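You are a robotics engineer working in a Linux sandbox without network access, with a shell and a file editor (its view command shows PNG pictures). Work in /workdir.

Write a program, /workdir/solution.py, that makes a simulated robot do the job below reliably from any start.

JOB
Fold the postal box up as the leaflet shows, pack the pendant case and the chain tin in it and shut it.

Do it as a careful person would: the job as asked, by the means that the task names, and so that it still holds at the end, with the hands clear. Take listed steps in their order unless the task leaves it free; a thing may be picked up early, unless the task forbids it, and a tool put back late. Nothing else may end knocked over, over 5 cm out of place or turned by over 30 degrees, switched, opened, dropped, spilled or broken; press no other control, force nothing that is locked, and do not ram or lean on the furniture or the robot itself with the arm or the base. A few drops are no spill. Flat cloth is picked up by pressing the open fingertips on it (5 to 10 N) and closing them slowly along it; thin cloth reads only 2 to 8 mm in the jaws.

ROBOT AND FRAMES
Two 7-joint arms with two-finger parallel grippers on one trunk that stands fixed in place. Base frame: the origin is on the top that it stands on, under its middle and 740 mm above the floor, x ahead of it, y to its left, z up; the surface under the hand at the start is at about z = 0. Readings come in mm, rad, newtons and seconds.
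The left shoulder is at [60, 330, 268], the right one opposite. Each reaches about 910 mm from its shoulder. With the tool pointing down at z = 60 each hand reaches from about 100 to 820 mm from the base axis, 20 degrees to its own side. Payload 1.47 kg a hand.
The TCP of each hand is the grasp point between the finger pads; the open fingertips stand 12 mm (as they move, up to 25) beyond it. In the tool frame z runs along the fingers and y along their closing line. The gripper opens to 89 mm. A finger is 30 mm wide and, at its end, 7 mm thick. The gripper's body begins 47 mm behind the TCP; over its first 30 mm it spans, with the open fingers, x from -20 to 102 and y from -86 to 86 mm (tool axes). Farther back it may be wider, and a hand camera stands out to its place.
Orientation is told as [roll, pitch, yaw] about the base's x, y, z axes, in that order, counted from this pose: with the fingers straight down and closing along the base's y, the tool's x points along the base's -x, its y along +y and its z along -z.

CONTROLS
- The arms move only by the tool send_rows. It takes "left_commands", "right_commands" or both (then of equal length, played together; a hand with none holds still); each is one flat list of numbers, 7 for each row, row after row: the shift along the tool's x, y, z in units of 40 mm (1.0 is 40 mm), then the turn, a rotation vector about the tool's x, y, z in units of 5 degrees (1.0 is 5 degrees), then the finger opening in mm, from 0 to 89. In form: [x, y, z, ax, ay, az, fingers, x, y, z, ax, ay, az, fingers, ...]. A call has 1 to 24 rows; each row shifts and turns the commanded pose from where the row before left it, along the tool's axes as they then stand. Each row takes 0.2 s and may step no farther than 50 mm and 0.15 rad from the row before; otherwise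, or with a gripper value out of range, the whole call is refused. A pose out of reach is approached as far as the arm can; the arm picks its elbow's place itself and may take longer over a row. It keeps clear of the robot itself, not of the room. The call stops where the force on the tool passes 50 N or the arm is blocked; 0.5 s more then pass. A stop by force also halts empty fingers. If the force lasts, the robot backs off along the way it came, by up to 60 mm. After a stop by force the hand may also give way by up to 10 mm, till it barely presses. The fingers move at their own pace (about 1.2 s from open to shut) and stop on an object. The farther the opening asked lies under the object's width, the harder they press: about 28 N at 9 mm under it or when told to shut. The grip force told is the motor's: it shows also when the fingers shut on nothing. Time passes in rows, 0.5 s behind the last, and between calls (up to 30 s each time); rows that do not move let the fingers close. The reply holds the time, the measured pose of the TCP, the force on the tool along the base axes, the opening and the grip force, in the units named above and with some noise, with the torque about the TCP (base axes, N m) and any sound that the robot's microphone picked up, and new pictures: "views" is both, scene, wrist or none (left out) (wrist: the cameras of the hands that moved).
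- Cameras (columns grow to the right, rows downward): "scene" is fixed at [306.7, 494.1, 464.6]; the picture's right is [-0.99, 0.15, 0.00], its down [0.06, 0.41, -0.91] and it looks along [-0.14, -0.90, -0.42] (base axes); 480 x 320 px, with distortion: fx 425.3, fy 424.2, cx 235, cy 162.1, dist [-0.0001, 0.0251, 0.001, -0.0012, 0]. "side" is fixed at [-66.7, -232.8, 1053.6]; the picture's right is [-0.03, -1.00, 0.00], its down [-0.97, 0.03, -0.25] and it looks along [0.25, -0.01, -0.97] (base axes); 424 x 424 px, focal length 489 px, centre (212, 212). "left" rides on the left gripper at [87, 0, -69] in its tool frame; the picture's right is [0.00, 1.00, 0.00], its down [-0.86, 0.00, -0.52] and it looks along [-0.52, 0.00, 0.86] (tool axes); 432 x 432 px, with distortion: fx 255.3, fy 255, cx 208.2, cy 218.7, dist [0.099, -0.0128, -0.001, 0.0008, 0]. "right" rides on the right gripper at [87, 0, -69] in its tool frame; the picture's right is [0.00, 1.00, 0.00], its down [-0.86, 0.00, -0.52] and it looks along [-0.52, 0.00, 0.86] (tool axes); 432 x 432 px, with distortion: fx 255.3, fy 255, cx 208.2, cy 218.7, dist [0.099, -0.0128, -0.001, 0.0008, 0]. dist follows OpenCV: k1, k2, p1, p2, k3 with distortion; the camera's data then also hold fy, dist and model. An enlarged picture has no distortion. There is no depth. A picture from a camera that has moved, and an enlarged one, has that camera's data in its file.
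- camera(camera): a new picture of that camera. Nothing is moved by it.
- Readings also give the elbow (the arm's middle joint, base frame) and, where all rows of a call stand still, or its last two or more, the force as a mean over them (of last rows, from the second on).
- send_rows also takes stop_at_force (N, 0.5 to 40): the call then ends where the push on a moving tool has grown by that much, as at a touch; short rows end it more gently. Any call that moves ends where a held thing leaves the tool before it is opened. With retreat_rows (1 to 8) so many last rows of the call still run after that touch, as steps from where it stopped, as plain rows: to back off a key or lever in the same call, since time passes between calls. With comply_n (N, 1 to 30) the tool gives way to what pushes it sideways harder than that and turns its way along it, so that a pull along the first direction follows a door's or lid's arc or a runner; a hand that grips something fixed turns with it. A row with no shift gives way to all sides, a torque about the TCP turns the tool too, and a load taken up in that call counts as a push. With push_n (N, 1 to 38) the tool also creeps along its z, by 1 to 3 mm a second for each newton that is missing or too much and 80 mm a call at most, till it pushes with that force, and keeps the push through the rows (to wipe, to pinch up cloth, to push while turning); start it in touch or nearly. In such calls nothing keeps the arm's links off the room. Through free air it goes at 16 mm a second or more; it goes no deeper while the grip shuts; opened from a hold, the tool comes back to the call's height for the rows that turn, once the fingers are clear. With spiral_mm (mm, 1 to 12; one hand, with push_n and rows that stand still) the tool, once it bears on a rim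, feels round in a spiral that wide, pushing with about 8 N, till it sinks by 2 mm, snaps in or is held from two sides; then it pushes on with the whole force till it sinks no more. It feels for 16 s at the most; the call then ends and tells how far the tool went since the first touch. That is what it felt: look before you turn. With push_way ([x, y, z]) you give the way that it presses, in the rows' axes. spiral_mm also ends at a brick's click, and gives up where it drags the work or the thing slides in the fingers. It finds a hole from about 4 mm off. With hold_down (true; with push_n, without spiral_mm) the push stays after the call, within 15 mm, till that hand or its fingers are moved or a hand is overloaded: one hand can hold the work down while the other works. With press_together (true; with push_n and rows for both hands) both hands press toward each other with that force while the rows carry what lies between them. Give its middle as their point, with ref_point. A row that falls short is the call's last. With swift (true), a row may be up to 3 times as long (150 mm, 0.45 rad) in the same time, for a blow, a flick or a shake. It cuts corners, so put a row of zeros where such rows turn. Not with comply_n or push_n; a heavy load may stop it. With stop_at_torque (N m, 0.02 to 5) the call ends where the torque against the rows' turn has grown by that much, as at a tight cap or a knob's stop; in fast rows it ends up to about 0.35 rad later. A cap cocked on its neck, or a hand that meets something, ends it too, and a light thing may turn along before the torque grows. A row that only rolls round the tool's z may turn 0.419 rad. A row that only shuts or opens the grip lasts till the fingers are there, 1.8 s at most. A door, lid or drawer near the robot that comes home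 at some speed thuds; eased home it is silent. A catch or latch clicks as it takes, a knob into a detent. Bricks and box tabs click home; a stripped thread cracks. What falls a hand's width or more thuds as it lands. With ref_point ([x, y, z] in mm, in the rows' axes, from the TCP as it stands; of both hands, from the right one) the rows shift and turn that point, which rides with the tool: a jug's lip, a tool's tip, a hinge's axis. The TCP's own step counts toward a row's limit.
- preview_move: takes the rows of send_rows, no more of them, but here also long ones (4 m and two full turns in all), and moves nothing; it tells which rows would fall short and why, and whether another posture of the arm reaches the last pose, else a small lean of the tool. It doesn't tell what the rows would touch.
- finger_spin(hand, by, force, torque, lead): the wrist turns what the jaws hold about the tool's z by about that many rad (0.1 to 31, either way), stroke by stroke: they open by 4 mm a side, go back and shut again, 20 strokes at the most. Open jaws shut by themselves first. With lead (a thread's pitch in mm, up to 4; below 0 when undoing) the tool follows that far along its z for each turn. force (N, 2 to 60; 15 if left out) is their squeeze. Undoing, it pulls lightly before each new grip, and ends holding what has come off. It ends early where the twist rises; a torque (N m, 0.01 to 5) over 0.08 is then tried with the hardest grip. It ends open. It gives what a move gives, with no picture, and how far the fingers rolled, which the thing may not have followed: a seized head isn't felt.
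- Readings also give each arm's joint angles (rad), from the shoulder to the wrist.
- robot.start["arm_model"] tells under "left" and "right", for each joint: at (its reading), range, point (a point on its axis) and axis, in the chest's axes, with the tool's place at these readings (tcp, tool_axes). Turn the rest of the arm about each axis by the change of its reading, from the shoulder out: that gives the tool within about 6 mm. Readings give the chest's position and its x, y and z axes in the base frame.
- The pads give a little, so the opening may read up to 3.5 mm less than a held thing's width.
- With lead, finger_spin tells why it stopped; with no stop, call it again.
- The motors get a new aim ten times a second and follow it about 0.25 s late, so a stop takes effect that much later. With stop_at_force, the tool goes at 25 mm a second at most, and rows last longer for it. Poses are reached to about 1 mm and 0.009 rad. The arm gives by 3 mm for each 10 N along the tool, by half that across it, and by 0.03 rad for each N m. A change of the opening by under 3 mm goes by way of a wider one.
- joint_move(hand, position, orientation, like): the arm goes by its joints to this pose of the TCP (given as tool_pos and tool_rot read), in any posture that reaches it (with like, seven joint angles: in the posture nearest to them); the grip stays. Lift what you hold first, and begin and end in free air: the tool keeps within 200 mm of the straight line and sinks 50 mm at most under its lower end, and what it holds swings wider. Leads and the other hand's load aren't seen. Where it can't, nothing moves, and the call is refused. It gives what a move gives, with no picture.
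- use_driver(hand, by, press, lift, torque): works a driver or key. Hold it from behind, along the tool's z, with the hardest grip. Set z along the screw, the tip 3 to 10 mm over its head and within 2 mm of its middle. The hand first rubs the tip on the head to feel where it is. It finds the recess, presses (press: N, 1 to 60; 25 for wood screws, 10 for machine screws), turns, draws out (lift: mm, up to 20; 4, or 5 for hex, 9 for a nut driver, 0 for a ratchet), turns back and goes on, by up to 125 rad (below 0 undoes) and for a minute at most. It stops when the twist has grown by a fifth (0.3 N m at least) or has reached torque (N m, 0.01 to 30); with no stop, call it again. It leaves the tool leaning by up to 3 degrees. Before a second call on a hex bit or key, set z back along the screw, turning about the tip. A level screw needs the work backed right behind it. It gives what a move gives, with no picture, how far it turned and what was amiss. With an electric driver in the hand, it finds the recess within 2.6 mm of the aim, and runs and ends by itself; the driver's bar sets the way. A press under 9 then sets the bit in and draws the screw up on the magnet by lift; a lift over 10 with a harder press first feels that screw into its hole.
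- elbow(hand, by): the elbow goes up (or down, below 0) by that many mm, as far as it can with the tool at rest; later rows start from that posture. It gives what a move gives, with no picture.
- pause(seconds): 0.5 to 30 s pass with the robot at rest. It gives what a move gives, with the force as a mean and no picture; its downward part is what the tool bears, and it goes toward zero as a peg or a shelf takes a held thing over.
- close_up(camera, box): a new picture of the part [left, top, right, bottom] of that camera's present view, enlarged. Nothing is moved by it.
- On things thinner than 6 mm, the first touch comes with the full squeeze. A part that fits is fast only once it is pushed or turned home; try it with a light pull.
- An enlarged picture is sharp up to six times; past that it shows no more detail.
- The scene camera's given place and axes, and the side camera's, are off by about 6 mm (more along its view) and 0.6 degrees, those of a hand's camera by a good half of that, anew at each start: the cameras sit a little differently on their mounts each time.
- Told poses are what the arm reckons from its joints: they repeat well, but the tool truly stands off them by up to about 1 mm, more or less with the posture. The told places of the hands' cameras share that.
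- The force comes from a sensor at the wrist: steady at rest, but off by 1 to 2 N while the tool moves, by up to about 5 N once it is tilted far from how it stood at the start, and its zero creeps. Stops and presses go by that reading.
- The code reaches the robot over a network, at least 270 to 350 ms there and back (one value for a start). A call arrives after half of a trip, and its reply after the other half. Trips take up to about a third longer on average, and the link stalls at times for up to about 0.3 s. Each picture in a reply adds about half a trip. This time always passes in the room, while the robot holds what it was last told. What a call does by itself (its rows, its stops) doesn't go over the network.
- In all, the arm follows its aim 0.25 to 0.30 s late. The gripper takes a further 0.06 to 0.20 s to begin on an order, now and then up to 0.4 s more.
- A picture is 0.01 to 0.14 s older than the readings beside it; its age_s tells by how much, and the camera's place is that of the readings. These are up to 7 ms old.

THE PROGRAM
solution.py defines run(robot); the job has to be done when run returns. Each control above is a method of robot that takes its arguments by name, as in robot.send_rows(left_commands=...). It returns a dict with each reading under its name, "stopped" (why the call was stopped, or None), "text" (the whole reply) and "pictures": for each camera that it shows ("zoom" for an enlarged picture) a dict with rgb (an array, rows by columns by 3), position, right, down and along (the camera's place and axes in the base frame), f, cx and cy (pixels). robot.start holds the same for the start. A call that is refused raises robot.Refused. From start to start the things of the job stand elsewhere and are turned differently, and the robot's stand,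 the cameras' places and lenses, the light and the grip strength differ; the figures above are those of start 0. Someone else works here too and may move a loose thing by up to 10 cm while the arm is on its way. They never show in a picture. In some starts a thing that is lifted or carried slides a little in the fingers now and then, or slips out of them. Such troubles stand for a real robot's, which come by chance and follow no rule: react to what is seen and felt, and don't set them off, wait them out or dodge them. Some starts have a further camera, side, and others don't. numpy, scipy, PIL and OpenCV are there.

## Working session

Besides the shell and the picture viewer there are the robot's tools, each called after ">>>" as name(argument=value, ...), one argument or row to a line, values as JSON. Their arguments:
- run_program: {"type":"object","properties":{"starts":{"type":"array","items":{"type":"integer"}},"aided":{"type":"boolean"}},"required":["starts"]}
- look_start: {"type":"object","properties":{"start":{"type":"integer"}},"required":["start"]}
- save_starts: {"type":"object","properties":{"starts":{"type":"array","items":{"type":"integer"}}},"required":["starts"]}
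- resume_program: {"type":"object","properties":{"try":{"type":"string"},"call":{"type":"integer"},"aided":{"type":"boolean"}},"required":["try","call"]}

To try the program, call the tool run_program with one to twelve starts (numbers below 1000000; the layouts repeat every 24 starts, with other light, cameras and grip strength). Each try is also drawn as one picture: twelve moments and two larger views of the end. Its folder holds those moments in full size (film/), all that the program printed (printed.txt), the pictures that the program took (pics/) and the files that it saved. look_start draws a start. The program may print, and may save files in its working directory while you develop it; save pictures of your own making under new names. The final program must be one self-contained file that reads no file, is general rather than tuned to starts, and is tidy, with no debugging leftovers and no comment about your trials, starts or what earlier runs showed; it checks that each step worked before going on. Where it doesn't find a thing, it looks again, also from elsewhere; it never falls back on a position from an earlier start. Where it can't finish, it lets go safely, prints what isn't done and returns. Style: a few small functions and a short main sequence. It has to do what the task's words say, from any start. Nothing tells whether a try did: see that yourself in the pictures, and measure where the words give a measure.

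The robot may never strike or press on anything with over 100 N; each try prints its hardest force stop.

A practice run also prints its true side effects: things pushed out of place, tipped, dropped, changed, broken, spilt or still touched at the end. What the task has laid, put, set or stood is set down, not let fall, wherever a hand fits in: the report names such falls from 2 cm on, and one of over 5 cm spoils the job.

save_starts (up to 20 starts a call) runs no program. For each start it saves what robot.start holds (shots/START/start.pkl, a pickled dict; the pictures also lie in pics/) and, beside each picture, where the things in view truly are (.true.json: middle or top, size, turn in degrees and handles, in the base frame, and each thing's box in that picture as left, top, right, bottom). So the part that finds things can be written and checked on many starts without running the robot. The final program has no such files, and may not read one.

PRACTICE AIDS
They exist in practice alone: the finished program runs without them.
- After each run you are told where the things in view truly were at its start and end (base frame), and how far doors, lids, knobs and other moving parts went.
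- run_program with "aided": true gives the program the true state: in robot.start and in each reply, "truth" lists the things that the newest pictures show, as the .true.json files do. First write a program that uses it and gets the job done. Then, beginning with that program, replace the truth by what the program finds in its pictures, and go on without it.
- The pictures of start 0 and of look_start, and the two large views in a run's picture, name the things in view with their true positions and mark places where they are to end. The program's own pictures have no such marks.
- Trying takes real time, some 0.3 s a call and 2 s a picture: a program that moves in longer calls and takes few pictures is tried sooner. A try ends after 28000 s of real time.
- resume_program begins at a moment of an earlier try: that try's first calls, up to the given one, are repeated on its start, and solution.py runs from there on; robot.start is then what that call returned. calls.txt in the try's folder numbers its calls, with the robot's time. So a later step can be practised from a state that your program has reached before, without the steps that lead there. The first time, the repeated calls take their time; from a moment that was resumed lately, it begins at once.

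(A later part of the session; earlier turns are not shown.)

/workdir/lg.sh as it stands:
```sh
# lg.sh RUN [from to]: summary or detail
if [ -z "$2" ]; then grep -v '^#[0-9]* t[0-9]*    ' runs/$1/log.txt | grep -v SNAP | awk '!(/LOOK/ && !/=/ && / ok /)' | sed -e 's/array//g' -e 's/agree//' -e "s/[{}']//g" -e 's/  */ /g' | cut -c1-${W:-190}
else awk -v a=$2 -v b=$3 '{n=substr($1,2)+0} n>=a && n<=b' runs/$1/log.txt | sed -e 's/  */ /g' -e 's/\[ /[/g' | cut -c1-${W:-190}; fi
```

>>> run_program(
  starts=[149,153,157,165,150,146,164,156,159,160],
  aided=true,
)

```text
start 149: the program ran to its end; ended at 1195 s after 599 calls; force stops 0; side effects: none; picture: runs/049_start149/film.png
truly, at the start (base frame, mm): postal box middle [176.0, 151.0, 2.0], turned -62.0 degrees; pendant case middle [227.0, -252.0, 19.0], turned 158.0 degrees; postal box inside top [178.0, 152.0, 3.0], turned -62.0 degrees; chain tin middle [262.0, -164.0, 18.0], turned 158.0 degrees; postal box lid flap middle [420.0, 283.0, 2.0], turned to 0.0 degrees (shut 90.0, open 0.0); postal box leaflet middle [570.0, 59.0, 133.0], turned -89.0 degrees; postal box lid middle [343.0, 241.0, 2.0], turned to 0.0 degrees (shut 90.0, open 0.0); postal box right lid wing middle [394.0, 153.0, 2.0], turned to 0.0 degrees (shut 90.0, open 0.0); order board middle [245.0, -208.0, 5.0], turned 158.0 degrees; postal box left lid wing middle [297.0, 332.0, 2.0], turned to 0.0 degrees (shut 90.0, open 0.0); postal box right back ear middle [315.0, 98.0, 2.0], turned to 0.0 degrees (shut 90.0, open 0.0); postal box back wall middle [262.0, 197.0, 2.0], turned to -0.0 degrees (shut 90.0, open 0.0); postal box right side middle [229.0, 52.0, 2.0], turned to -0.0 degrees (shut 90.0, open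 0.0); postal box left back ear middle [208.0, 296.0, 2.0], turned to 0.0 degrees (shut 90.0, open 0.0); postal box right front ear middle [144.0, 6.0, 2.0], turned to -0.0 degrees (shut 90.0, open 0.0)
truly, at the end (base frame, mm): postal box middle [226.0, 414.0, 2.0], turned -171.0 degrees; pendant case middle [194.0, 407.0, 13.0], turned 98.0 degrees; postal box inside top [226.0, 412.0, 3.0], turned -171.0 degrees; chain tin middle [262.0, 417.0, 12.0], turned 137.0 degrees; postal box wall top middle [216.0, 482.0, 53.0], turned to 89.8 degrees (shut 90.0, open 0.0); postal box lid middle [227.0, 407.0, 52.0], turned to 92.8 degrees (shut 90.0, open 0.0); postal box left lid wing middle [306.0, 422.0, 33.0], turned to 94.2 degrees (shut 90.0, open 0.0); postal box left front ear middle [272.0, 490.0, 27.0], turned to 89.6 degrees (shut 90.0, open 0.0); postal box left side middle [312.0, 427.0, 27.0], turned to 89.8 degrees (shut 90.0, open 0.0); postal box lid flap middle [217.0, 474.0, 31.0], turned to 86.9 degrees (shut 90.0, open 0.0); postal box inner wall middle [216.0, 478.0, 27.0], turned to 89.5 degrees (shut 90.0, open 0.0); postal box front wall middle [215.0, 485.0, 27.0], turned to 89.4 degrees (shut 90.0, open 0.0); postal box left back ear middle [294.0, 355.0, 27.0], turned to 89.5 degrees (shut 90.0, open 0.0); postal box right front ear middle [159.0, 473.0, 27.0], turned to 89.6 degrees (shut 90.0, open 0.0); postal box back wall middle [237.0, 342.0, 27.0], turned to 87.6 degrees (shut 90.0, open 0.0); postal box right lid wing middle [147.0, 398.0, 33.0], turned to 94.5 degrees (shut 90.0, open 0.0)
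truly, parts that move: postal box lid flap turns from 90 (shut) to 0 (open) degrees: 0 at the start, -5 to 100.1 on the way, 86.9 at the end; postal box lid turns from 90 (shut) to 0 (open) degrees: 0 at the start, -0.2 to 92.8 on the way, 92.8 at the end; postal box right lid wing turns from 90 (shut) to 0 (open) degrees: 0 at the start, 0 to 168 on the way, 94.5 at the end; postal box left lid wing turns from 90 (shut) to 0 (open) degrees: 0 at the start, 0 to 167.3 on the way, 94.2 at the end; postal box right back ear turns from 90 (shut) to 0 (open) degrees: 0 at the start, -57.5 to 166.8 on the way, 89.5 at the end; postal box back wall turns from 90 (shut) to 0 (open) degrees: -0 at the start, -0.8 to 90.5 on the way, 87.6 at the end; postal box right side turns from 90 (shut) to 0 (open) degrees: -0 at the start, -0 to 154.4 on the way, 89.9 at the end; postal box left back ear turns from 90 (shut) to 0 (open) degrees: 0 at the start, -60.2 to 165.5 on the way, 89.5 at the end

start 153: the program ran to its end; ended at 1125 s after 571 calls; force stops 0; side effects: none; picture: runs/049_start153/film.png
truly, at the start (base frame, mm): postal box middle [160.0, 141.0, 2.0], turned -114.0 degrees; pendant case middle [259.0, -211.0, 19.0], turned -76.0 degrees; postal box inside top [162.0, 140.0, 3.0], turned -114.0 degrees; chain tin middle [167.0, -233.0, 18.0], turned -76.0 degrees; postal box leaflet middle [588.0, -12.0, 133.0], turned -88.0 degrees; postal box left lid wing middle [377.0, 157.0, 2.0], turned to 0.0 degrees (shut 90.0, open 0.0); postal box lid flap middle [414.0, 30.0, 2.0], turned to 0.0 degrees (shut 90.0, open 0.0); postal box lid middle [334.0, 65.0, 2.0], turned to 0.0 degrees (shut 90.0, open 0.0); postal box right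 lid wing middle [296.0, -29.0, 2.0], turned to 0.0 degrees (shut 90.0, open 0.0); postal box left back ear middle [294.0, 205.0, 2.0], turned to 0.0 degrees (shut 90.0, open 0.0); postal box back wall middle [250.0, 102.0, 2.0], turned to -0.0 degrees (shut 90.0, open 0.0); order board middle [213.0, -222.0, 5.0], turned -76.0 degrees; postal box left side middle [205.0, 244.0, 2.0], turned to -0.0 degrees (shut 90.0, open 0.0); postal box right back ear middle [204.0, -1.0, 2.0], turned to 0.0 degrees (shut 90.0, open 0.0); postal box right side middle [116.0, 38.0, 2.0], turned to -0.0 degrees (shut 90.0, open 0.0); postal box left front ear middle [116.0, 282.0, 2.0], turned to -0.0 degrees (shut 90.0, open 0.0)
truly, at the end (base frame, mm): postal box middle [335.0, 346.0, 2.0], turned 176.0 degrees; pendant case middle [300.0, 346.0, 13.0], turned -91.0 degrees; postal box inside top [335.0, 345.0, 3.0], turned 176.0 degrees; chain tin middle [378.0, 340.0, 12.0], turned -109.0 degrees; postal box wall top middle [340.0, 415.0, 52.0], turned to 91.5 degrees (shut 90.0, open 0.0); postal box lid middle [335.0, 339.0, 52.0], turned to 92.7 degrees (shut 90.0, open 0.0); postal box lid flap middle [339.0, 407.0, 31.0], turned to 87.0 degrees (shut 90.0, open 0.0); postal box inner wall middle [340.0, 411.0, 27.0], turned to 87.7 degrees (shut 90.0, open 0.0); postal box front wall middle [340.0, 418.0, 27.0], turned to 89.4 degrees (shut 90.0, open 0.0); postal box right front ear middle [283.0, 419.0, 27.0], turned to 89.6 degrees (shut 90.0, open 0.0); postal box left front ear middle [397.0, 411.0, 27.0], turned to 89.6 degrees (shut 90.0, open 0.0); postal box right lid wing middle [255.0, 348.0, 33.0], turned to 95.6 degrees (shut 90.0, open 0.0); postal box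 left lid wing middle [415.0, 337.0, 33.0], turned to 95.1 degrees (shut 90.0, open 0.0); postal box right side middle [249.0, 352.0, 27.0], turned to 90.0 degrees (shut 90.0, open 0.0); postal box left side middle [422.0, 341.0, 27.0], turned to 89.9 degrees (shut 90.0, open 0.0); postal box back wall middle [330.0, 274.0, 27.0], turned to 87.6 degrees (shut 90.0, open 0.0)
truly, parts that move: postal box left lid wing turns from 90 (shut) to 0 (open) degrees: 0 at the start, 0 to 168.6 on the way, 95.1 at the end; postal box lid flap turns from 90 (shut) to 0 (open) degrees: 0 at the start, -4.4 to 100.8 on the way, 87 at the end; postal box lid turns from 90 (shut) to 0 (open) degrees: 0 at the start, -0.2 to 92.7 on the way, 92.7 at the end; postal box right lid wing turns from 90 (shut) to 0 (open) degrees: 0 at the start, 0 to 169.4 on the way, 95.6 at the end; postal box left back ear turns from 90 (shut) to 0 (open) degrees: 0 at the start, -58.2 to 165.7 on the way, 89.5 at the end; postal box back wall turns from 90 (shut) to 0 (open) degrees: -0 at the start, -0.9 to 90.5 on the way, 87.6 at the end; postal box left side turns from 90 (shut) to 0 (open) degrees: -0 at the start, -0 to 154.6 on the way, 89.9 at the end; postal box right back ear turns from 90 (shut) to 0 (open) degrees: 0 at the start, -57.4 to 164.8 on the way, 89.5 at the end

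start 157: the program ran to its end; ended at 1148 s after 584 calls; force stops 0; side effects: none; picture: runs/049_start157/film.png
truly, at the start (base frame, mm): postal box middle [145.0, 136.0, 2.0], turned 75.0 degrees; pendant case middle [206.0, 528.0, 19.0], turned -36.0 degrees; postal box inside top [143.0, 136.0, 3.0], turned 75.0 degrees; chain tin middle [151.0, 452.0, 18.0], turned -36.0 degrees; postal box inner wall middle [294.0, 96.0, 2.0], turned to -0.0 degrees (shut 90.0, open 0.0); postal box wall top middle [267.0, 103.0, 2.0], turned to -0.0 degrees (shut 90.0, open 0.0); postal box front wall middle [239.0, 111.0, 2.0], turned to -0.0 degrees (shut 90.0, open 0.0); order board middle [179.0, 490.0, 5.0], turned -36.0 degrees; postal box right front ear middle [268.0, 219.0, 2.0], turned to -0.0 degrees (shut 90.0, open 0.0); postal box left front ear middle [210.0, 2.0, 2.0], turned to -0.0 degrees (shut 90.0, open 0.0); postal box right side middle [174.0, 244.0, 2.0], turned to -0.0 degrees (shut 90.0, open 0.0); postal box left side middle [116.0, 27.0, 2.0], turned to -0.0 degrees (shut 90.0, open 0.0)
truly, at the end (base frame, mm): postal box middle [268.0, 120.0, 2.0], turned 180.0 degrees; pendant case middle [228.0, 118.0, 13.0], turned 1.0 degrees; postal box inside top [268.0, 119.0, 3.0], turned 180.0 degrees; chain tin middle [310.0, 116.0, 12.0], turned -66.0 degrees; postal box wall top middle [268.0, 189.0, 52.0], turned to 91.3 degrees (shut 90.0, open 0.0); postal box left front ear middle [325.0, 189.0, 27.0], turned to 89.6 degrees (shut 90.0, open 0.0); postal box front wall middle [268.0, 192.0, 27.0], turned to 89.4 degrees (shut 90.0, open 0.0); postal box lid flap middle [268.0, 181.0, 31.0], turned to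 87.0 degrees (shut 90.0, open 0.0); postal box inner wall middle [268.0, 185.0, 27.0], turned to 87.9 degrees (shut 90.0, open 0.0); postal box right front ear middle [211.0, 189.0, 27.0], turned to 89.6 degrees (shut 90.0, open 0.0); postal box lid middle [268.0, 113.0, 52.0], turned to 92.7 degrees (shut 90.0, open 0.0); postal box left lid wing middle [347.0, 116.0, 33.0], turned to 96.4 degrees (shut 90.0, open 0.0); postal box left side middle [354.0, 120.0, 27.0], turned to 89.6 degrees (shut 90.0, open 0.0); order board middle [179.0, 490.0, 5.0], turned -36.0 degrees; postal box back wall middle [267.0, 48.0, 27.0], turned to 87.6 degrees (shut 90.0, open 0.0); postal box right lid wing middle [188.0, 117.0, 33.0], turned to 95.7 degrees (shut 90.0, open 0.0)
truly, parts that move: postal box inner wall turns from 90 (shut) to 0 (open) degrees: -0 at the start, -0.7 to 109.1 on the way, 87.9 at the end; postal box wall top turns from 90 (shut) to 0 (open) degrees: -0 at the start, -0 to 98 on the way, 91.3 at the end; postal box front wall turns from 90 (shut) to 0 (open) degrees: -0 at the start, -0.1 to 90.5 on the way, 89.4 at the end; postal box right front ear turns from 90 (shut) to 0 (open) degrees: -0 at the start, -56.4 to 166.8 on the way, 89.6 at the end; postal box left front ear turns from 90 (shut) to 0 (open) degrees: -0 at the start, -57.7 to 167.8 on the way, 89.6 at the end; postal box right side turns from 90 (shut) to 0 (open) degrees: -0 at the start, -0 to 154 on the way, 89.6 at the end; postal box left side turns from 90 (shut) to 0 (open) degrees: -0 at the start, -0 to 154.4 on the way, 89.6 at the end; postal box back wall turns from 90 (shut) to 0 (open) degrees: -0 at the start, -0.3 to 90.5 on the way, 87.6 at the end

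start 165: the program ran to its end; ended at 249 s after 112 calls; force stops 0; side effects: none; picture: runs/049_start165/film.png
truly, at the start (base frame, mm): postal box middle [70.0, 164.0, 2.0], turned -71.0 degrees; pendant case middle [215.0, -76.0, 19.0], turned -15.0 degrees; postal box inside top [71.0, 165.0, 3.0], turned -71.0 degrees; chain tin middle [191.0, -167.0, 18.0], turned -15.0 degrees; postal box leaflet middle [534.0, 172.0, 133.0], turned -87.0 degrees; postal box lid flap middle [331.0, 255.0, 2.0], turned to 0.0 degrees (shut 90.0, open 0.0); postal box lid middle [248.0, 226.0, 2.0], turned to 0.0 degrees (shut 90.0, open 0.0); postal box left lid wing middle [218.0, 323.0, 2.0], turned to 0.0 degrees (shut 90.0, open 0.0); postal box right lid wing middle [284.0, 132.0, 2.0], turned to 0.0 degrees (shut 90.0, open 0.0); order board middle [203.0, -122.0, 5.0], turned -15.0 degrees; postal box back wall middle [161.0, 196.0, 2.0], turned to -0.0 degrees (shut 90.0, open 0.0); postal box left back ear middle [124.0, 302.0, 2.0], turned to 0.0 degrees (shut 90.0, open 0.0); postal box right back ear middle [198.0, 90.0, 2.0], turned to 0.0 degrees (shut 90.0, open 0.0)
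truly, at the end (base frame, mm): postal box middle [83.0, 206.0, 2.0], turned -33.0 degrees; pendant case middle [215.0, -76.0, 19.0], turned -15.0 degrees; postal box inside top [84.0, 208.0, 3.0], turned -33.0 degrees; chain tin middle [191.0, -167.0, 18.0], turned -15.0 degrees; order board middle [203.0, -122.0, 5.0], turned -15.0 degrees; postal box right lid wing middle [272.0, 314.0, 2.0], turned to 0.1 degrees (shut 90.0, open 0.0); postal box leaflet middle [534.0, 172.0, 133.0], turned -87.0 degrees; postal box right front ear middle [125.0, 64.0, 2.0], turned to 0.1 degrees (shut 90.0, open 0.0); postal box right back ear middle [229.0, 227.0, 2.0], turned to 0.2 degrees (shut 90.0, open 0.0); postal box lid flap middle [232.0, 439.0, 2.0], turned to 0.0 degrees (shut 90.0, open 0.0); postal box lid middle [185.0, 366.0, 2.0], turned to -0.0 degrees (shut 90.0, open 0.0); postal box back wall middle [135.0, 288.0, 2.0], turned to 0.0 degrees (shut 90.0, open 0.0)
truly, parts that move: postal box lid flap turns from 90 (shut) to 0 (open) degrees: 0 at the start, 0 to 0 on the way, 0 at the end; postal box lid turns from 90 (shut) to 0 (open) degrees: 0 at the start, 0 to 0 on the way, -0 at the end; postal box left lid wing turns from 90 (shut) to 0 (open) degrees: 0 at the start, 0 to 0 on the way, 0 at the end; postal box right lid wing turns from 90 (shut) to 0 (open) degrees: 0 at the start, 0 to 0.1 on the way, 0.1 at the end; postal box back wall turns from 90 (shut) to 0 (open) degrees: -0 at the start, -0 to -0 on the way, 0 at the end; postal box left back ear turns from 90 (shut) to 0 (open) degrees: 0 at the start, 0 to 0.1 on the way, 0.1 at the end; postal box right back ear turns from 90 (shut) to 0 (open) degrees: 0 at the start, 0 to 0.2 on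 the way, 0.2 at the end; postal box left side turns from 90 (shut) to 0 (open) degrees: -0 at the start, -0 to -0 on the way, 0 at the end
anew: the box does not follow
anew: the fingertip found nothing to press on
anew: the box does not follow
anew: the box does not follow
giving up, dev limit; not done: right side, left side, right front ear, right back ear, left front ear, left back ear, front wall, inner wall, back wall, right wing, left wing, flap, pendant case, chain tin, lid, lid's edge

start 150: the program ran to its end; ended at 1225 s after 577 calls; force stops 0; side effects: none; picture: runs/049_start150/film.png
truly, at the start (base frame, mm): postal box middle [125.0, 140.0, 2.0], turned -89.0 degrees; pendant case middle [218.0, -125.0, 19.0], turned -78.0 degrees; postal box inside top [127.0, 140.0, 3.0], turned -89.0 degrees; chain tin middle [127.0, -145.0, 18.0], turned -78.0 degrees; postal box leaflet middle [550.0, 91.0, 133.0], turned -87.0 degrees; postal box left lid wing middle [316.0, 244.0, 2.0], turned to 0.0 degrees (shut 90.0, open 0.0); postal box right lid wing middle [319.0, 41.0, 2.0], turned to 0.0 degrees (shut 90.0, open 0.0); postal box left back ear middle [220.0, 253.0, 2.0], turned to 0.0 degrees (shut 90.0, open 0.0); postal box lid flap middle [402.0, 144.0, 2.0], turned to 0.0 degrees (shut 90.0, open 0.0); postal box lid middle [315.0, 143.0, 2.0], turned to 0.0 degrees (shut 90.0, open 0.0); postal box back wall middle [223.0, 141.0, 2.0], turned to -0.0 degrees (shut 90.0, open 0.0); postal box left side middle [124.0, 252.0, 2.0], turned to -0.0 degrees (shut 90.0, open 0.0); postal box right back ear middle [224.0, 29.0, 2.0], turned to 0.0 degrees (shut 90.0, open 0.0); order board middle [172.0, -135.0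, 5.0], turned -78.0 degrees
truly, at the end (base frame, mm): postal box middle [262.0, 376.0, 2.0], turned -176.0 degrees; pendant case middle [220.0, 371.0, 13.0], turned -85.0 degrees; postal box inside top [262.0, 375.0, 3.0], turned -176.0 degrees; chain tin middle [299.0, 376.0, 12.0], turned -44.0 degrees; postal box wall top middle [257.0, 445.0, 53.0], turned to 90.9 degrees (shut 90.0, open 0.0); postal box lid middle [262.0, 369.0, 52.0], turned to 93.2 degrees (shut 90.0, open 0.0); postal box lid flap middle [258.0, 437.0, 30.0], turned to 86.5 degrees (shut 90.0, open 0.0); postal box left front ear middle [315.0, 448.0, 27.0], turned to 89.6 degrees (shut 90.0, open 0.0); postal box front wall middle [257.0, 448.0, 27.0], turned to 89.4 degrees (shut 90.0, open 0.0); postal box inner wall middle [257.0, 441.0, 27.0], turned to 88.3 degrees (shut 90.0, open 0.0); postal box left lid wing middle [342.0, 377.0, 32.0], turned to 95.6 degrees (shut 90.0, open 0.0); postal box left side middle [348.0, 382.0, 27.0], turned to 89.4 degrees (shut 90.0, open 0.0); order board middle [172.0, -135.0, 5.0], turned -78.0 degrees; postal box right lid wing middle [182.0, 367.0, 32.0], turned to 94.6 degrees (shut 90.0, open 0.0); postal box right side middle [175.0, 371.0, 27.0], turned to 90.1 degrees (shut 90.0, open 0.0); postal box left back ear middle [324.0, 312.0, 27.0], turned to 89.4 degrees (shut 90.0, open 0.0)
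truly, parts that move: postal box left lid wing turns from 90 (shut) to 0 (open) degrees: 0 at the start, 0 to 169.9 on the way, 95.6 at the end; postal box right lid wing turns from 90 (shut) to 0 (open) degrees: 0 at the start, 0 to 167.7 on the way, 94.6 at the end; postal box left back ear turns from 90 (shut) to 0 (open) degrees: 0 at the start, -27.9 to 162.4 on the way, 89.4 at the end; postal box lid flap turns from 90 (shut) to 0 (open) degrees: 0 at the start, -4.7 to 101.8 on the way, 86.5 at the end; postal box lid turns from 90 (shut) to 0 (open) degrees: 0 at the start, -0.2 to 93.2 on the way, 93.2 at the end; postal box back wall turns from 90 (shut) to 0 (open) degrees: -0 at the start, -0.7 to 90.5 on the way, 87.6 at the end; postal box left side turns from 90 (shut) to 0 (open) degrees: -0 at the start, -0 to 146.6 on the way, 89.4 at the end; postal box right back ear turns from 90 (shut) to 0 (open) degrees: 0 at the start, -58 to 166.5 on the way, 89.5 at the end

start 146: the program ran to its end; ended at 1046 s after 509 calls; force stops 0; side effects: none; picture: runs/049_start146/film.png
truly, at the start (base frame, mm): postal box middle [138.0, 157.0, 2.0], turned 114.0 degrees; pendant case middle [105.0, 505.0, 19.0], turned 99.0 degrees; postal box inside top [136.0, 156.0, 3.0], turned 114.0 degrees; chain tin middle [197.0, 519.0, 18.0], turned 99.0 degrees; order board middle [151.0, 512.0, 5.0], turned 99.0 degrees; postal box left front ear middle [273.0, 95.0, 2.0], turned to -0.0 degrees (shut 90.0, open 0.0); postal box inner wall middle [279.0, 220.0, 2.0], turned to -0.0 degrees (shut 90.0, open 0.0); postal box wall top middle [253.0, 209.0, 2.0], turned to -0.0 degrees (shut 90.0, open 0.0); postal box left side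 middle [184.0, 54.0, 2.0], turned to -0.0 degrees (shut 90.0, open 0.0); postal box front wall middle [227.0, 197.0, 2.0], turned to -0.0 degrees (shut 90.0, open 0.0)
truly, at the end (base frame, mm): postal box middle [187.0, 112.0, 2.0], turned -160.0 degrees; pendant case middle [150.0, 99.0, 13.0], turned 110.0 degrees; postal box inside top [188.0, 110.0, 3.0], turned -160.0 degrees; chain tin middle [224.0, 126.0, 12.0], turned 119.0 degrees; postal box wall top middle [164.0, 176.0, 53.0], turned to 89.6 degrees (shut 90.0, open 0.0); postal box inner wall middle [165.0, 173.0, 27.0], turned to 89.6 degrees (shut 90.0, open 0.0); postal box front wall middle [163.0, 180.0, 27.0], turned to 89.4 degrees (shut 90.0, open 0.0); postal box left front ear middle [218.0, 196.0, 27.0], turned to 89.6 degrees (shut 90.0, open 0.0); postal box right front ear middle [110.0, 157.0, 27.0], turned to 89.6 degrees (shut 90.0, open 0.0); postal box left side middle [269.0, 141.0, 27.0], turned to 89.6 degrees (shut 90.0, open 0.0); postal box right side middle [106.0, 83.0, 27.0], turned to 89.7 degrees (shut 90.0, open 0.0); postal box left back ear middle [266.0, 65.0, 27.0], turned to 84.4 degrees (shut 90.0, open 0.0); postal box right back ear middle [156.0, 26.0, 27.0], turned to 84.6 degrees (shut 90.0, open 0.0); postal box back wall middle [219.0, 24.0, 14.0], turned to 30.1 degrees (shut 90.0, open 0.0); postal box lid middle [245.0, -49.0, 64.0], turned to 3.8 degrees (shut 90.0, open 0.0); postal box left lid wing middle [317.0, -14.0, 82.0], turned to 96.4 degrees (shut 90.0, open 0.0)
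truly, parts that move: postal box left front ear turns from 90 (shut) to 0 (open) degrees: -0 at the start, -56.8 to 167.3 on the way, 89.6 at the end; postal box inner wall turns from 90 (shut) to 0 (open) degrees: -0 at the start, -0.6 to 109.1 on the way, 89.6 at the end; postal box wall top turns from 90 (shut) to 0 (open) degrees: -0 at the start, -0 to 97.9 on the way, 89.6 at the end; postal box left side turns from 90 (shut) to 0 (open) degrees: -0 at the start, -0 to 154.2 on the way, 89.6 at the end; postal box front wall turns from 90 (shut) to 0 (open) degrees: -0 at the start, -0.1 to 90.5 on the way, 89.4 at the end; postal box left back ear turns from 90 (shut) to 0 (open) degrees: 0 at the start, -56.8 to 163.5 on the way, 84.4 at the end; postal box back wall turns from 90 (shut) to 0 (open) degrees: -0 at the start, -0.7 to 78.2 on the way, 30.1 at the end; postal box right front ear turns from 90 (shut) to 0 (open) degrees: -0 at the start, -54.4 to 167.3 on the way, 89.6 at the end
anew: the fingers do not hold what they should
anew: the fingers do not hold what they should
anew: the fingers do not hold what they should
anew: the fingers do not hold what they should
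giving up, dev limit; not done: lid, lid's edge
the hands stay where they are: there is no free way for the arms

start 164: the program ran to its end; ended at 1150 s after 589 calls; force stops 0; side effects: none; picture: runs/049_start164/film.png
truly, at the start (base frame, mm): postal box middle [94.0, -184.0, 2.0], turned 89.0 degrees; pendant case middle [119.0, 198.0, 19.0], turned 9.0 degrees; postal box inside top [93.0, -184.0, 3.0], turned 89.0 degrees; chain tin middle [134.0, 105.0, 18.0], turned 9.0 degrees; postal box inner wall middle [249.0, -187.0, 2.0], turned to -0.0 degrees (shut 90.0, open 0.0); postal box wall top middle [221.0, -186.0, 2.0], turned to -0.0 degrees (shut 90.0, open 0.0); postal box left front ear middle [190.0, -298.0, 2.0], turned to -0.0 degrees (shut 90.0, open 0.0); postal box front wall middle [192.0, -186.0, 2.0], turned to -0.0 degrees (shut 90.0, open 0.0); order board middle [126.0, 151.0, 5.0], turned 9.0 degrees; postal box right front ear middle [194.0, -74.0, 2.0], turned to -0.0 degrees (shut 90.0, open 0.0); postal box left side middle [93.0, -296.0, 2.0], turned to -0.0 degrees (shut 90.0, open 0.0)
truly, at the end (base frame, mm): postal box middle [240.0, -250.0, 2.0], turned -9.0 degrees; pendant case middle [282.0, -254.0, 13.0], turned 86.0 degrees; postal box inside top [240.0, -248.0, 3.0], turned -9.0 degrees; chain tin middle [201.0, -242.0, 12.0], turned 90.0 degrees; postal box wall top middle [230.0, -317.0, 52.0], turned to 94.4 degrees (shut 90.0, open 0.0); postal box right front ear middle [286.0, -326.0, 27.0], turned to 89.6 degrees (shut 90.0, open 0.0); postal box right lid wing middle [319.0, -258.0, 33.0], turned to 96.6 degrees (shut 90.0, open 0.0); postal box lid middle [241.0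, -243.0, 52.0], turned to 93.0 degrees (shut 90.0, open 0.0); postal box right side middle [325.0, -263.0, 27.0], turned to 89.8 degrees (shut 90.0, open 0.0); postal box lid flap middle [231.0, -309.0, 30.0], turned to 86.7 degrees (shut 90.0, open 0.0); postal box front wall middle [229.0, -321.0, 27.0], turned to 89.5 degrees (shut 90.0, open 0.0); postal box inner wall middle [230.0, -314.0, 27.0], turned to 84.8 degrees (shut 90.0, open 0.0); order board middle [126.0, 151.0, 5.0], turned 9.0 degrees; postal box right back ear middle [308.0, -191.0, 27.0], turned to 89.5 degrees (shut 90.0, open 0.0); postal box left front ear middle [173.0, -309.0, 27.0], turned to 89.6 degrees (shut 90.0, open 0.0); postal box back wall middle [251.0, -178.0, 27.0], turned to 87.6 degrees (shut 90.0, open 0.0)
truly, parts that move: postal box inner wall turns from 90 (shut) to 0 (open) degrees: -0 at the start, -0.6 to 109.1 on the way, 84.8 at the end; postal box wall top turns from 90 (shut) to 0 (open) degrees: -0 at the start, -0 to 97.9 on the way, 94.4 at the end; postal box left front ear turns from 90 (shut) to 0 (open) degrees: -0 at the start, -61.7 to 166.6 on the way, 89.6 at the end; postal box front wall turns from 90 (shut) to 0 (open) degrees: -0 at the start, -0 to 90.5 on the way, 89.5 at the end; postal box right front ear turns from 90 (shut) to 0 (open) degrees: -0 at the start, -54.2 to 166.6 on the way, 89.6 at the end; postal box left side turns from 90 (shut) to 0 (open) degrees: -0 at the start, -0 to 155.6 on the way, 89.9 at the end; postal box right side turns from 90 (shut) to 0 (open) degrees: -0 at the start, -0 to 153.4 on the way, 89.8 at the end; postal box right back ear turns from 90 (shut) to 0 (open) degrees: 0 at the start, -54.2 to 165.3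 on the way, 89.5 at the end

start 156: the program ran to its end; ended at 1092 s after 534 calls; force stops 0; side effects: none; picture: runs/049_start156/film.png
truly, at the start (base frame, mm): postal box middle [132.0, 172.0, 2.0], turned -98.0 degrees; pendant case middle [241.0, -149.0, 19.0], turned -75.0 degrees; postal box inside top [134.0, 172.0, 3.0], turned -98.0 degrees; chain tin middle [150.0, -173.0, 18.0], turned -75.0 degrees; postal box leaflet middle [587.0, 235.0, 133.0], turned -84.0 degrees; postal box left lid wing middle [337.0, 244.0, 2.0], turned to 0.0 degrees (shut 90.0, open 0.0); postal box right lid wing middle [308.0, 44.0, 2.0], turned to 0.0 degrees (shut 90.0, open 0.0); postal box lid flap middle [406.0, 132.0, 2.0], turned to 0.0 degrees (shut 90.0, open 0.0); postal box left back ear middle [244.0, 269.0, 2.0], turned to 0.0 degrees (shut 90.0, open 0.0); postal box lid middle [319.0, 145.0, 2.0], turned to 0.0 degrees (shut 90.0, open 0.0); postal box right back ear middle [211.0, 47.0, 2.0], turned to 0.0 degrees (shut 90.0, open 0.0); order board middle [195.0, -161.0, 5.0], turned -75.0 degrees; postal box left side middle [149.0, 283.0, 2.0], turned to -0.0 degrees (shut 90.0, open 0.0); postal box back wall middle [228.0, 158.0, 2.0], turned to -0.0 degrees (shut 90.0, open 0.0); postal box right side middle [116.0, 61.0, 2.0], turned to -0.0 degrees (shut 90.0, open 0.0)
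truly, at the end (base frame, mm): postal box middle [280.0, 197.0, 2.0], turned -166.0 degrees; pendant case middle [248.0, 187.0, 13.0], turned -72.0 degrees; postal box inside top [281.0, 196.0, 3.0], turned -166.0 degrees; chain tin middle [316.0, 204.0, 12.0], turned 148.0 degrees; postal box wall top middle [264.0, 264.0, 52.0], turned to 92.9 degrees (shut 90.0, open 0.0); postal box lid middle [282.0, 190.0, 52.0], turned to 92.9 degrees (shut 90.0, open 0.0); postal box lid flap middle [266.0, 256.0, 30.0], turned to 86.8 degrees (shut 90.0, open 0.0); postal box inner wall middle [265.0, 260.0, 27.0], turned to 86.3 degrees (shut 90.0, open 0.0); postal box front wall middle [264.0, 267.0, 27.0], turned to 89.5 degrees (shut 90.0, open 0.0); postal box right front ear middle [209.0, 250.0, 27.0], turned to 89.6 degrees (shut 90.0, open 0.0); postal box right lid wing middle [203.0, 174.0, 33.0], turned to 94.3 degrees (shut 90.0, open 0.0); postal box left lid wing middle [360.0, 212.0, 33.0], turned to 94.6 degrees (shut 90.0, open 0.0); postal box right side middle [196.0, 177.0, 27.0], turned to 89.7 degrees (shut 90.0, open 0.0); postal box left side middle [365.0, 218.0, 27.0], turned to 89.6 degrees (shut 90.0, open 0.0); postal box back wall middle [298.0, 127.0, 27.0], turned to 87.6 degrees (shut 90.0, open 0.0); postal box right back ear middle [240.0, 117.0, 27.0], turned to 89.4 degrees (shut 90.0, open 0.0)
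truly, parts that move: postal box left lid wing turns from 90 (shut) to 0 (open) degrees: 0 at the start, 0 to 168.5 on the way, 94.6 at the end; postal box right lid wing turns from 90 (shut) to 0 (open) degrees: 0 at the start, 0 to 167.7 on the way, 94.3 at the end; postal box lid flap turns from 90 (shut) to 0 (open) degrees: 0 at the start, -5.1 to 100.1 on the way, 86.8 at the end; postal box left back ear turns from 90 (shut) to 0 (open) degrees: 0 at the start, -63.2 to 160.4 on the way, 89.4 at the end; postal box lid turns from 90 (shut) to 0 (open) degrees: 0 at the start, -0.2 to 92.9 on the way, 92.9 at the end; postal box right back ear turns from 90 (shut) to 0 (open) degrees: 0 at the start, -58.8 to 165.6 on the way, 89.4 at the end; postal box left side turns from 90 (shut) to 0 (open) degrees: -0 at the start, -0 to 156.1 on the way, 89.6 at the end; postal box back wall turns from 90 (shut) to 0 (open) degrees: -0 at the start, -0.8 to 90.5 on the way, 87.6 at the end

start 159: the program ran to its end; ended at 1036 s after 517 calls; force stops 0; side effects: none; picture: runs/049_start159/film.png
truly, at the start (base frame, mm): postal box middle [150.0, 135.0, 2.0], turned -94.0 degrees; pendant case middle [224.0, -185.0, 19.0], turned -123.0 degrees; postal box inside top [151.0, 135.0, 3.0], turned -94.0 degrees; chain tin middle [146.0, -133.0, 18.0], turned -123.0 degrees; postal box lid flap middle [426.0, 118.0, 2.0], turned to 0.0 degrees (shut 90.0, open 0.0); postal box lid middle [339.0, 123.0, 2.0], turned to 0.0 degrees (shut 90.0, open 0.0); postal box leaflet middle [603.0, 85.0, 133.0], turned -89.0 degrees; postal box right lid wing middle [335.0, 22.0, 2.0], turned to 0.0 degrees (shut 90.0, open 0.0); postal box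 left lid wing middle [348.0, 224.0, 2.0], turned to 0.0 degrees (shut 90.0, open 0.0); postal box back wall middle [247.0, 129.0, 2.0], turned to -0.0 degrees (shut 90.0, open 0.0); postal box right back ear middle [239.0, 17.0, 2.0], turned to 0.0 degrees (shut 90.0, open 0.0); order board middle [185.0, -159.0, 5.0], turned -123.0 degrees; postal box left back ear middle [253.0, 241.0, 2.0], turned to 0.0 degrees (shut 90.0, open 0.0); postal box right side middle [143.0, 23.0, 2.0], turned to -0.0 degrees (shut 90.0, open 0.0); postal box left side middle [157.0, 247.0, 2.0], turned to -0.0 degrees (shut 90.0, open 0.0)
truly, at the end (base frame, mm): postal box middle [314.0, 334.0, 2.0], turned 180.0 degrees; pendant case middle [272.0, 332.0, 13.0], turned -1.0 degrees; postal box inside top [314.0, 332.0, 3.0], turned 180.0 degrees; chain tin middle [351.0, 333.0, 12.0], turned -153.0 degrees; postal box wall top middle [315.0, 402.0, 53.0], turned to 89.8 degrees (shut 90.0, open 0.0); postal box lid middle [314.0, 327.0, 52.0], turned to 92.6 degrees (shut 90.0, open 0.0); postal box lid flap middle [314.0, 394.0, 31.0], turned to 87.1 degrees (shut 90.0, open 0.0); postal box left front ear middle [372.0, 402.0, 27.0], turned to 89.6 degrees (shut 90.0, open 0.0); postal box inner wall middle [315.0, 398.0, 27.0], turned to 89.4 degrees (shut 90.0, open 0.0); postal box front wall middle [315.0, 406.0, 27.0], turned to 89.4 degrees (shut 90.0, open 0.0); postal box left lid wing middle [394.0, 329.0, 33.0], turned to 95.0 degrees (shut 90.0, open 0.0); postal box left side middle [401.0, 333.0, 27.0], turned to 89.8 degrees (shut 90.0, open 0.0); postal box right lid wing middle [233.0, 330.0, 33.0], turned to 93.9 degrees (shut 90.0, open 0.0); postal box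 left back ear middle [372.0, 265.0, 27.0], turned to 89.5 degrees (shut 90.0, open 0.0); order board middle [185.0, -159.0, 5.0], turned -123.0 degrees; postal box right side middle [228.0, 334.0, 27.0], turned to 89.8 degrees (shut 90.0, open 0.0)
truly, parts that move: postal box lid flap turns from 90 (shut) to 0 (open) degrees: 0 at the start, -3 to 104.1 on the way, 87.1 at the end; postal box lid turns from 90 (shut) to 0 (open) degrees: 0 at the start, -0.3 to 92.6 on the way, 92.6 at the end; postal box right lid wing turns from 90 (shut) to 0 (open) degrees: 0 at the start, 0 to 166.9 on the way, 93.9 at the end; postal box left lid wing turns from 90 (shut) to 0 (open) degrees: 0 at the start, 0 to 168.9 on the way, 95 at the end; postal box back wall turns from 90 (shut) to 0 (open) degrees: -0 at the start, -0.4 to 90.5 on the way, 87.5 at the end; postal box right back ear turns from 90 (shut) to 0 (open) degrees: 0 at the start, -49.2 to 168 on the way, 89.5 at the end; postal box left back ear turns from 90 (shut) to 0 (open) degrees: 0 at the start, -52.3 to 165.2 on the way, 89.5 at the end; postal box right side turns from 90 (shut) to 0 (open) degrees: -0 at the start, -0 to 152 on the way, 89.8 at the end

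start 160: the program ran to its end; ended at 1117 s after 556 calls; force stops 0; side effects: none; picture: runs/049_start160/film.png
truly, at the start (base frame, mm): postal box middle [139.0, 140.0, 2.0], turned -78.0 degrees; pendant case middle [236.0, -207.0, 19.0], turned 150.0 degrees; postal box inside top [141.0, 140.0, 3.0], turned -78.0 degrees; chain tin middle [282.0, -125.0, 18.0], turned 150.0 degrees; postal box lid flap middle [410.0, 197.0, 2.0], turned to 0.0 degrees (shut 90.0, open 0.0); postal box leaflet middle [603.0, 127.0, 133.0], turned -93.0 degrees; postal box lid middle [324.0, 179.0, 2.0], turned to 0.0 degrees (shut 90.0, open 0.0); postal box left lid wing middle [306.0, 279.0, 2.0], turned to 0.0 degrees (shut 90.0, open 0.0); postal box right lid wing middle [348.0, 81.0, 2.0], turned to 0.0 degrees (shut 90.0, open 0.0); postal box back wall middle [234.0, 160.0, 2.0], turned to -0.0 degrees (shut 90.0, open 0.0); postal box left back ear middle [211.0, 270.0, 2.0], turned to 0.0 degrees (shut 90.0, open 0.0); order board middle [259.0, -166.0, 5.0], turned 150.0 degrees; postal box right back ear middle [257.0, 51.0, 2.0], turned to 0.0 degrees (shut 90.0, open 0.0); postal box left side middle [116.0, 250.0, 2.0], turned to -0.0 degrees (shut 90.0, open 0.0); postal box right side middle [162.0, 30.0, 2.0], turned to -0.0 degrees (shut 90.0, open 0.0); postal box right front ear middle [67.0, 10.0, 2.0], turned to -0.0 degrees (shut 90.0, open 0.0)
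truly, at the end (base frame, mm): postal box middle [245.0, 363.0, 2.0], turned -166.0 degrees; pendant case middle [201.0, 349.0, 13.0], turned -74.0 degrees; postal box inside top [246.0, 361.0, 3.0], turned -166.0 degrees; chain tin middle [280.0, 370.0, 12.0], turned -78.0 degrees; postal box wall top middle [228.0, 429.0, 53.0], turned to 89.4 degrees (shut 90.0, open 0.0); postal box left front ear middle [284.0, 443.0, 27.0], turned to 89.6 degrees (shut 90.0, open 0.0); postal box lid middle [247.0, 356.0, 52.0], turned to 92.8 degrees (shut 90.0, open 0.0); postal box lid flap middle [230.0, 421.0, 31.0], turned to 86.9 degrees (shut 90.0, open 0.0); postal box front wall middle [228.0, 432.0, 27.0], turned to 89.4 degrees (shut 90.0, open 0.0); postal box inner wall middle [229.0, 426.0, 27.0], turned to 89.8 degrees (shut 90.0, open 0.0); postal box left lid wing middle [324.0, 378.0, 33.0], turned to 96.1 degrees (shut 90.0, open 0.0); postal box left side middle [329.0, 384.0, 27.0], turned to 89.8 degrees (shut 90.0, open 0.0); order board middle [259.0, -166.0, 5.0], turned 150.0 degrees; postal box right front ear middle [173.0, 415.0, 27.0], turned to 89.6 degrees (shut 90.0, open 0.0); postal box left back ear middle [318.0, 310.0, 27.0], turned to 89.5 degrees (shut 90.0, open 0.0); postal box right lid wing middle [168.0, 339.0, 33.0], turned to 95.8 degrees (shut 90.0, open 0.0)
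truly, parts that move: postal box lid flap turns from 90 (shut) to 0 (open) degrees: 0 at the start, -3.7 to 103 on the way, 86.9 at the end; postal box lid turns from 90 (shut) to 0 (open) degrees: 0 at the start, -0.4 to 92.8 on the way, 92.8 at the end; postal box left lid wing turns from 90 (shut) to 0 (open) degrees: 0 at the start, 0 to 170.5 on the way, 96.1 at the end; postal box right lid wing turns from 90 (shut) to 0 (open) degrees: 0 at the start, 0 to 169.8 on the way, 95.8 at the end; postal box back wall turns from 90 (shut) to 0 (open) degrees: -0 at the start, -0.8 to 90.5 on the way, 87.6 at the end; postal box left back ear turns from 90 (shut) to 0 (open) degrees: 0 at the start, -61.7 to 166.9 on the way, 89.5 at the end; postal box right back ear turns from 90 (shut) to 0 (open) degrees: 0 at the start, -54.9 to 166.9 on the way, 89.5 at the end; postal box left side turns from 90 (shut) to 0 (open) degrees: -0 at the start, -0 to 155.7 on the way, 89.8 at the end
```

```bash
cd /workdir; ls; wc -l src/*.py; ./lg.sh 049_start165 | head -80
```

```text
__pycache__
build.py
carve.pkl
carve.py
carve2.py
comp.py
dbg.pkl
dry.py
dry2.py
e1.py
ed.py
g.py
geo.py
inbox.pkl
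lay.py
lg.sh
lib0.py
o12.txt
o13.txt
o2.txt
o20.txt
o21.txt
o_dry.txt
ortho.py
ov.py
pics
pl.py
prog.py
prog_a.py
prog_o.py
proto19.py
rec.py
resume.txt
runs
shots
solution.py
sph.py
src
src_038
src_old
start0
stuck.pkl
sv.py
t_blk.py
t_cnt.py
t_d2.py
t_d3.py
t_d4.py
t_d5.py
t_d6.py
t_d7.py
t_d8.py
t_dbg.py
t_fit.py
t_hold.py
t_i.py
t_i2.py
t_in.py
t_in2.py
t_l.py
t_l2.py
t_m2.py
t_map.py
t_n.py
t_nr.py
t_plan.py
t_q3.py
t_room.py
t_see.py
t_sh.py
t_sl.py
t_st.py
t_su.py
t_survey.py
t_v.py
tail.py
tools.py
tr.sh
v
   195 src/1_arm.py
    83 src/2_box.py
   168 src/3_see.py
   165 src/4_room.py
   471 src/5_steps.py
   290 src/6_plan.py
   181 src/7_drive.py
    96 src/8_route.py
   378 src/9_job.py
  2027 total
#13 t20 SPOT (pendant case, ([220., -76., 81.]), [215.0, -76.0, 19.0], -15.0) (chain tin, ([ 200., -172., 0.]), [191.0, -167.0, 18.0], -15.0) last [ 200. -172. 0.]
#18 t58 ACT nudge right pose: ([140.5, 202. , 0. ]), places: ([-52.5, -18.9, 36.9])
#31 t112 ACT drag right pose: ([65. , 0. , 8.6]), places: ([64.5, 46.8, 0. ])
#43 t130 ACT drag right pose: ([65., 0., 3.]), places: ([78.6, 28.8, 0. ])
#53 t143 !! Upset the box does not follow
#60 t158 ACT drag right pose: ([65., 0., 3.]), places: ([69.8, 19.8, -0. ])
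#63 t163 !! Upset the fingertip found nothing to press on
#66 t163 REFUSED joint_move it found no way there; nothing moved
#70 t177 ACT drag right pose: ([65., 0., 3.]), places: ([69.7, 21.4, -0. ])
#80 t190 !! Upset the box does not follow
#87 t207 ACT drag right pose: ([65., 0., 3.]), places: ([77.8, 25.8, -0. ])
#97 t220 !! Upset the box does not follow
#104 t238 ACT drag right pose: ([65., 0., 3.]), places: ([78.2, 25.7, -0. ])
#107 t243 !! Upset the fingertip found nothing to press on
#112 t247 END [ 83. 206.3 -32.4] right wing: 0.1, right front ear: 0.1, right back ear: 0.2, flap: 0.0, lid: -0.0, back wall: 0.0
```

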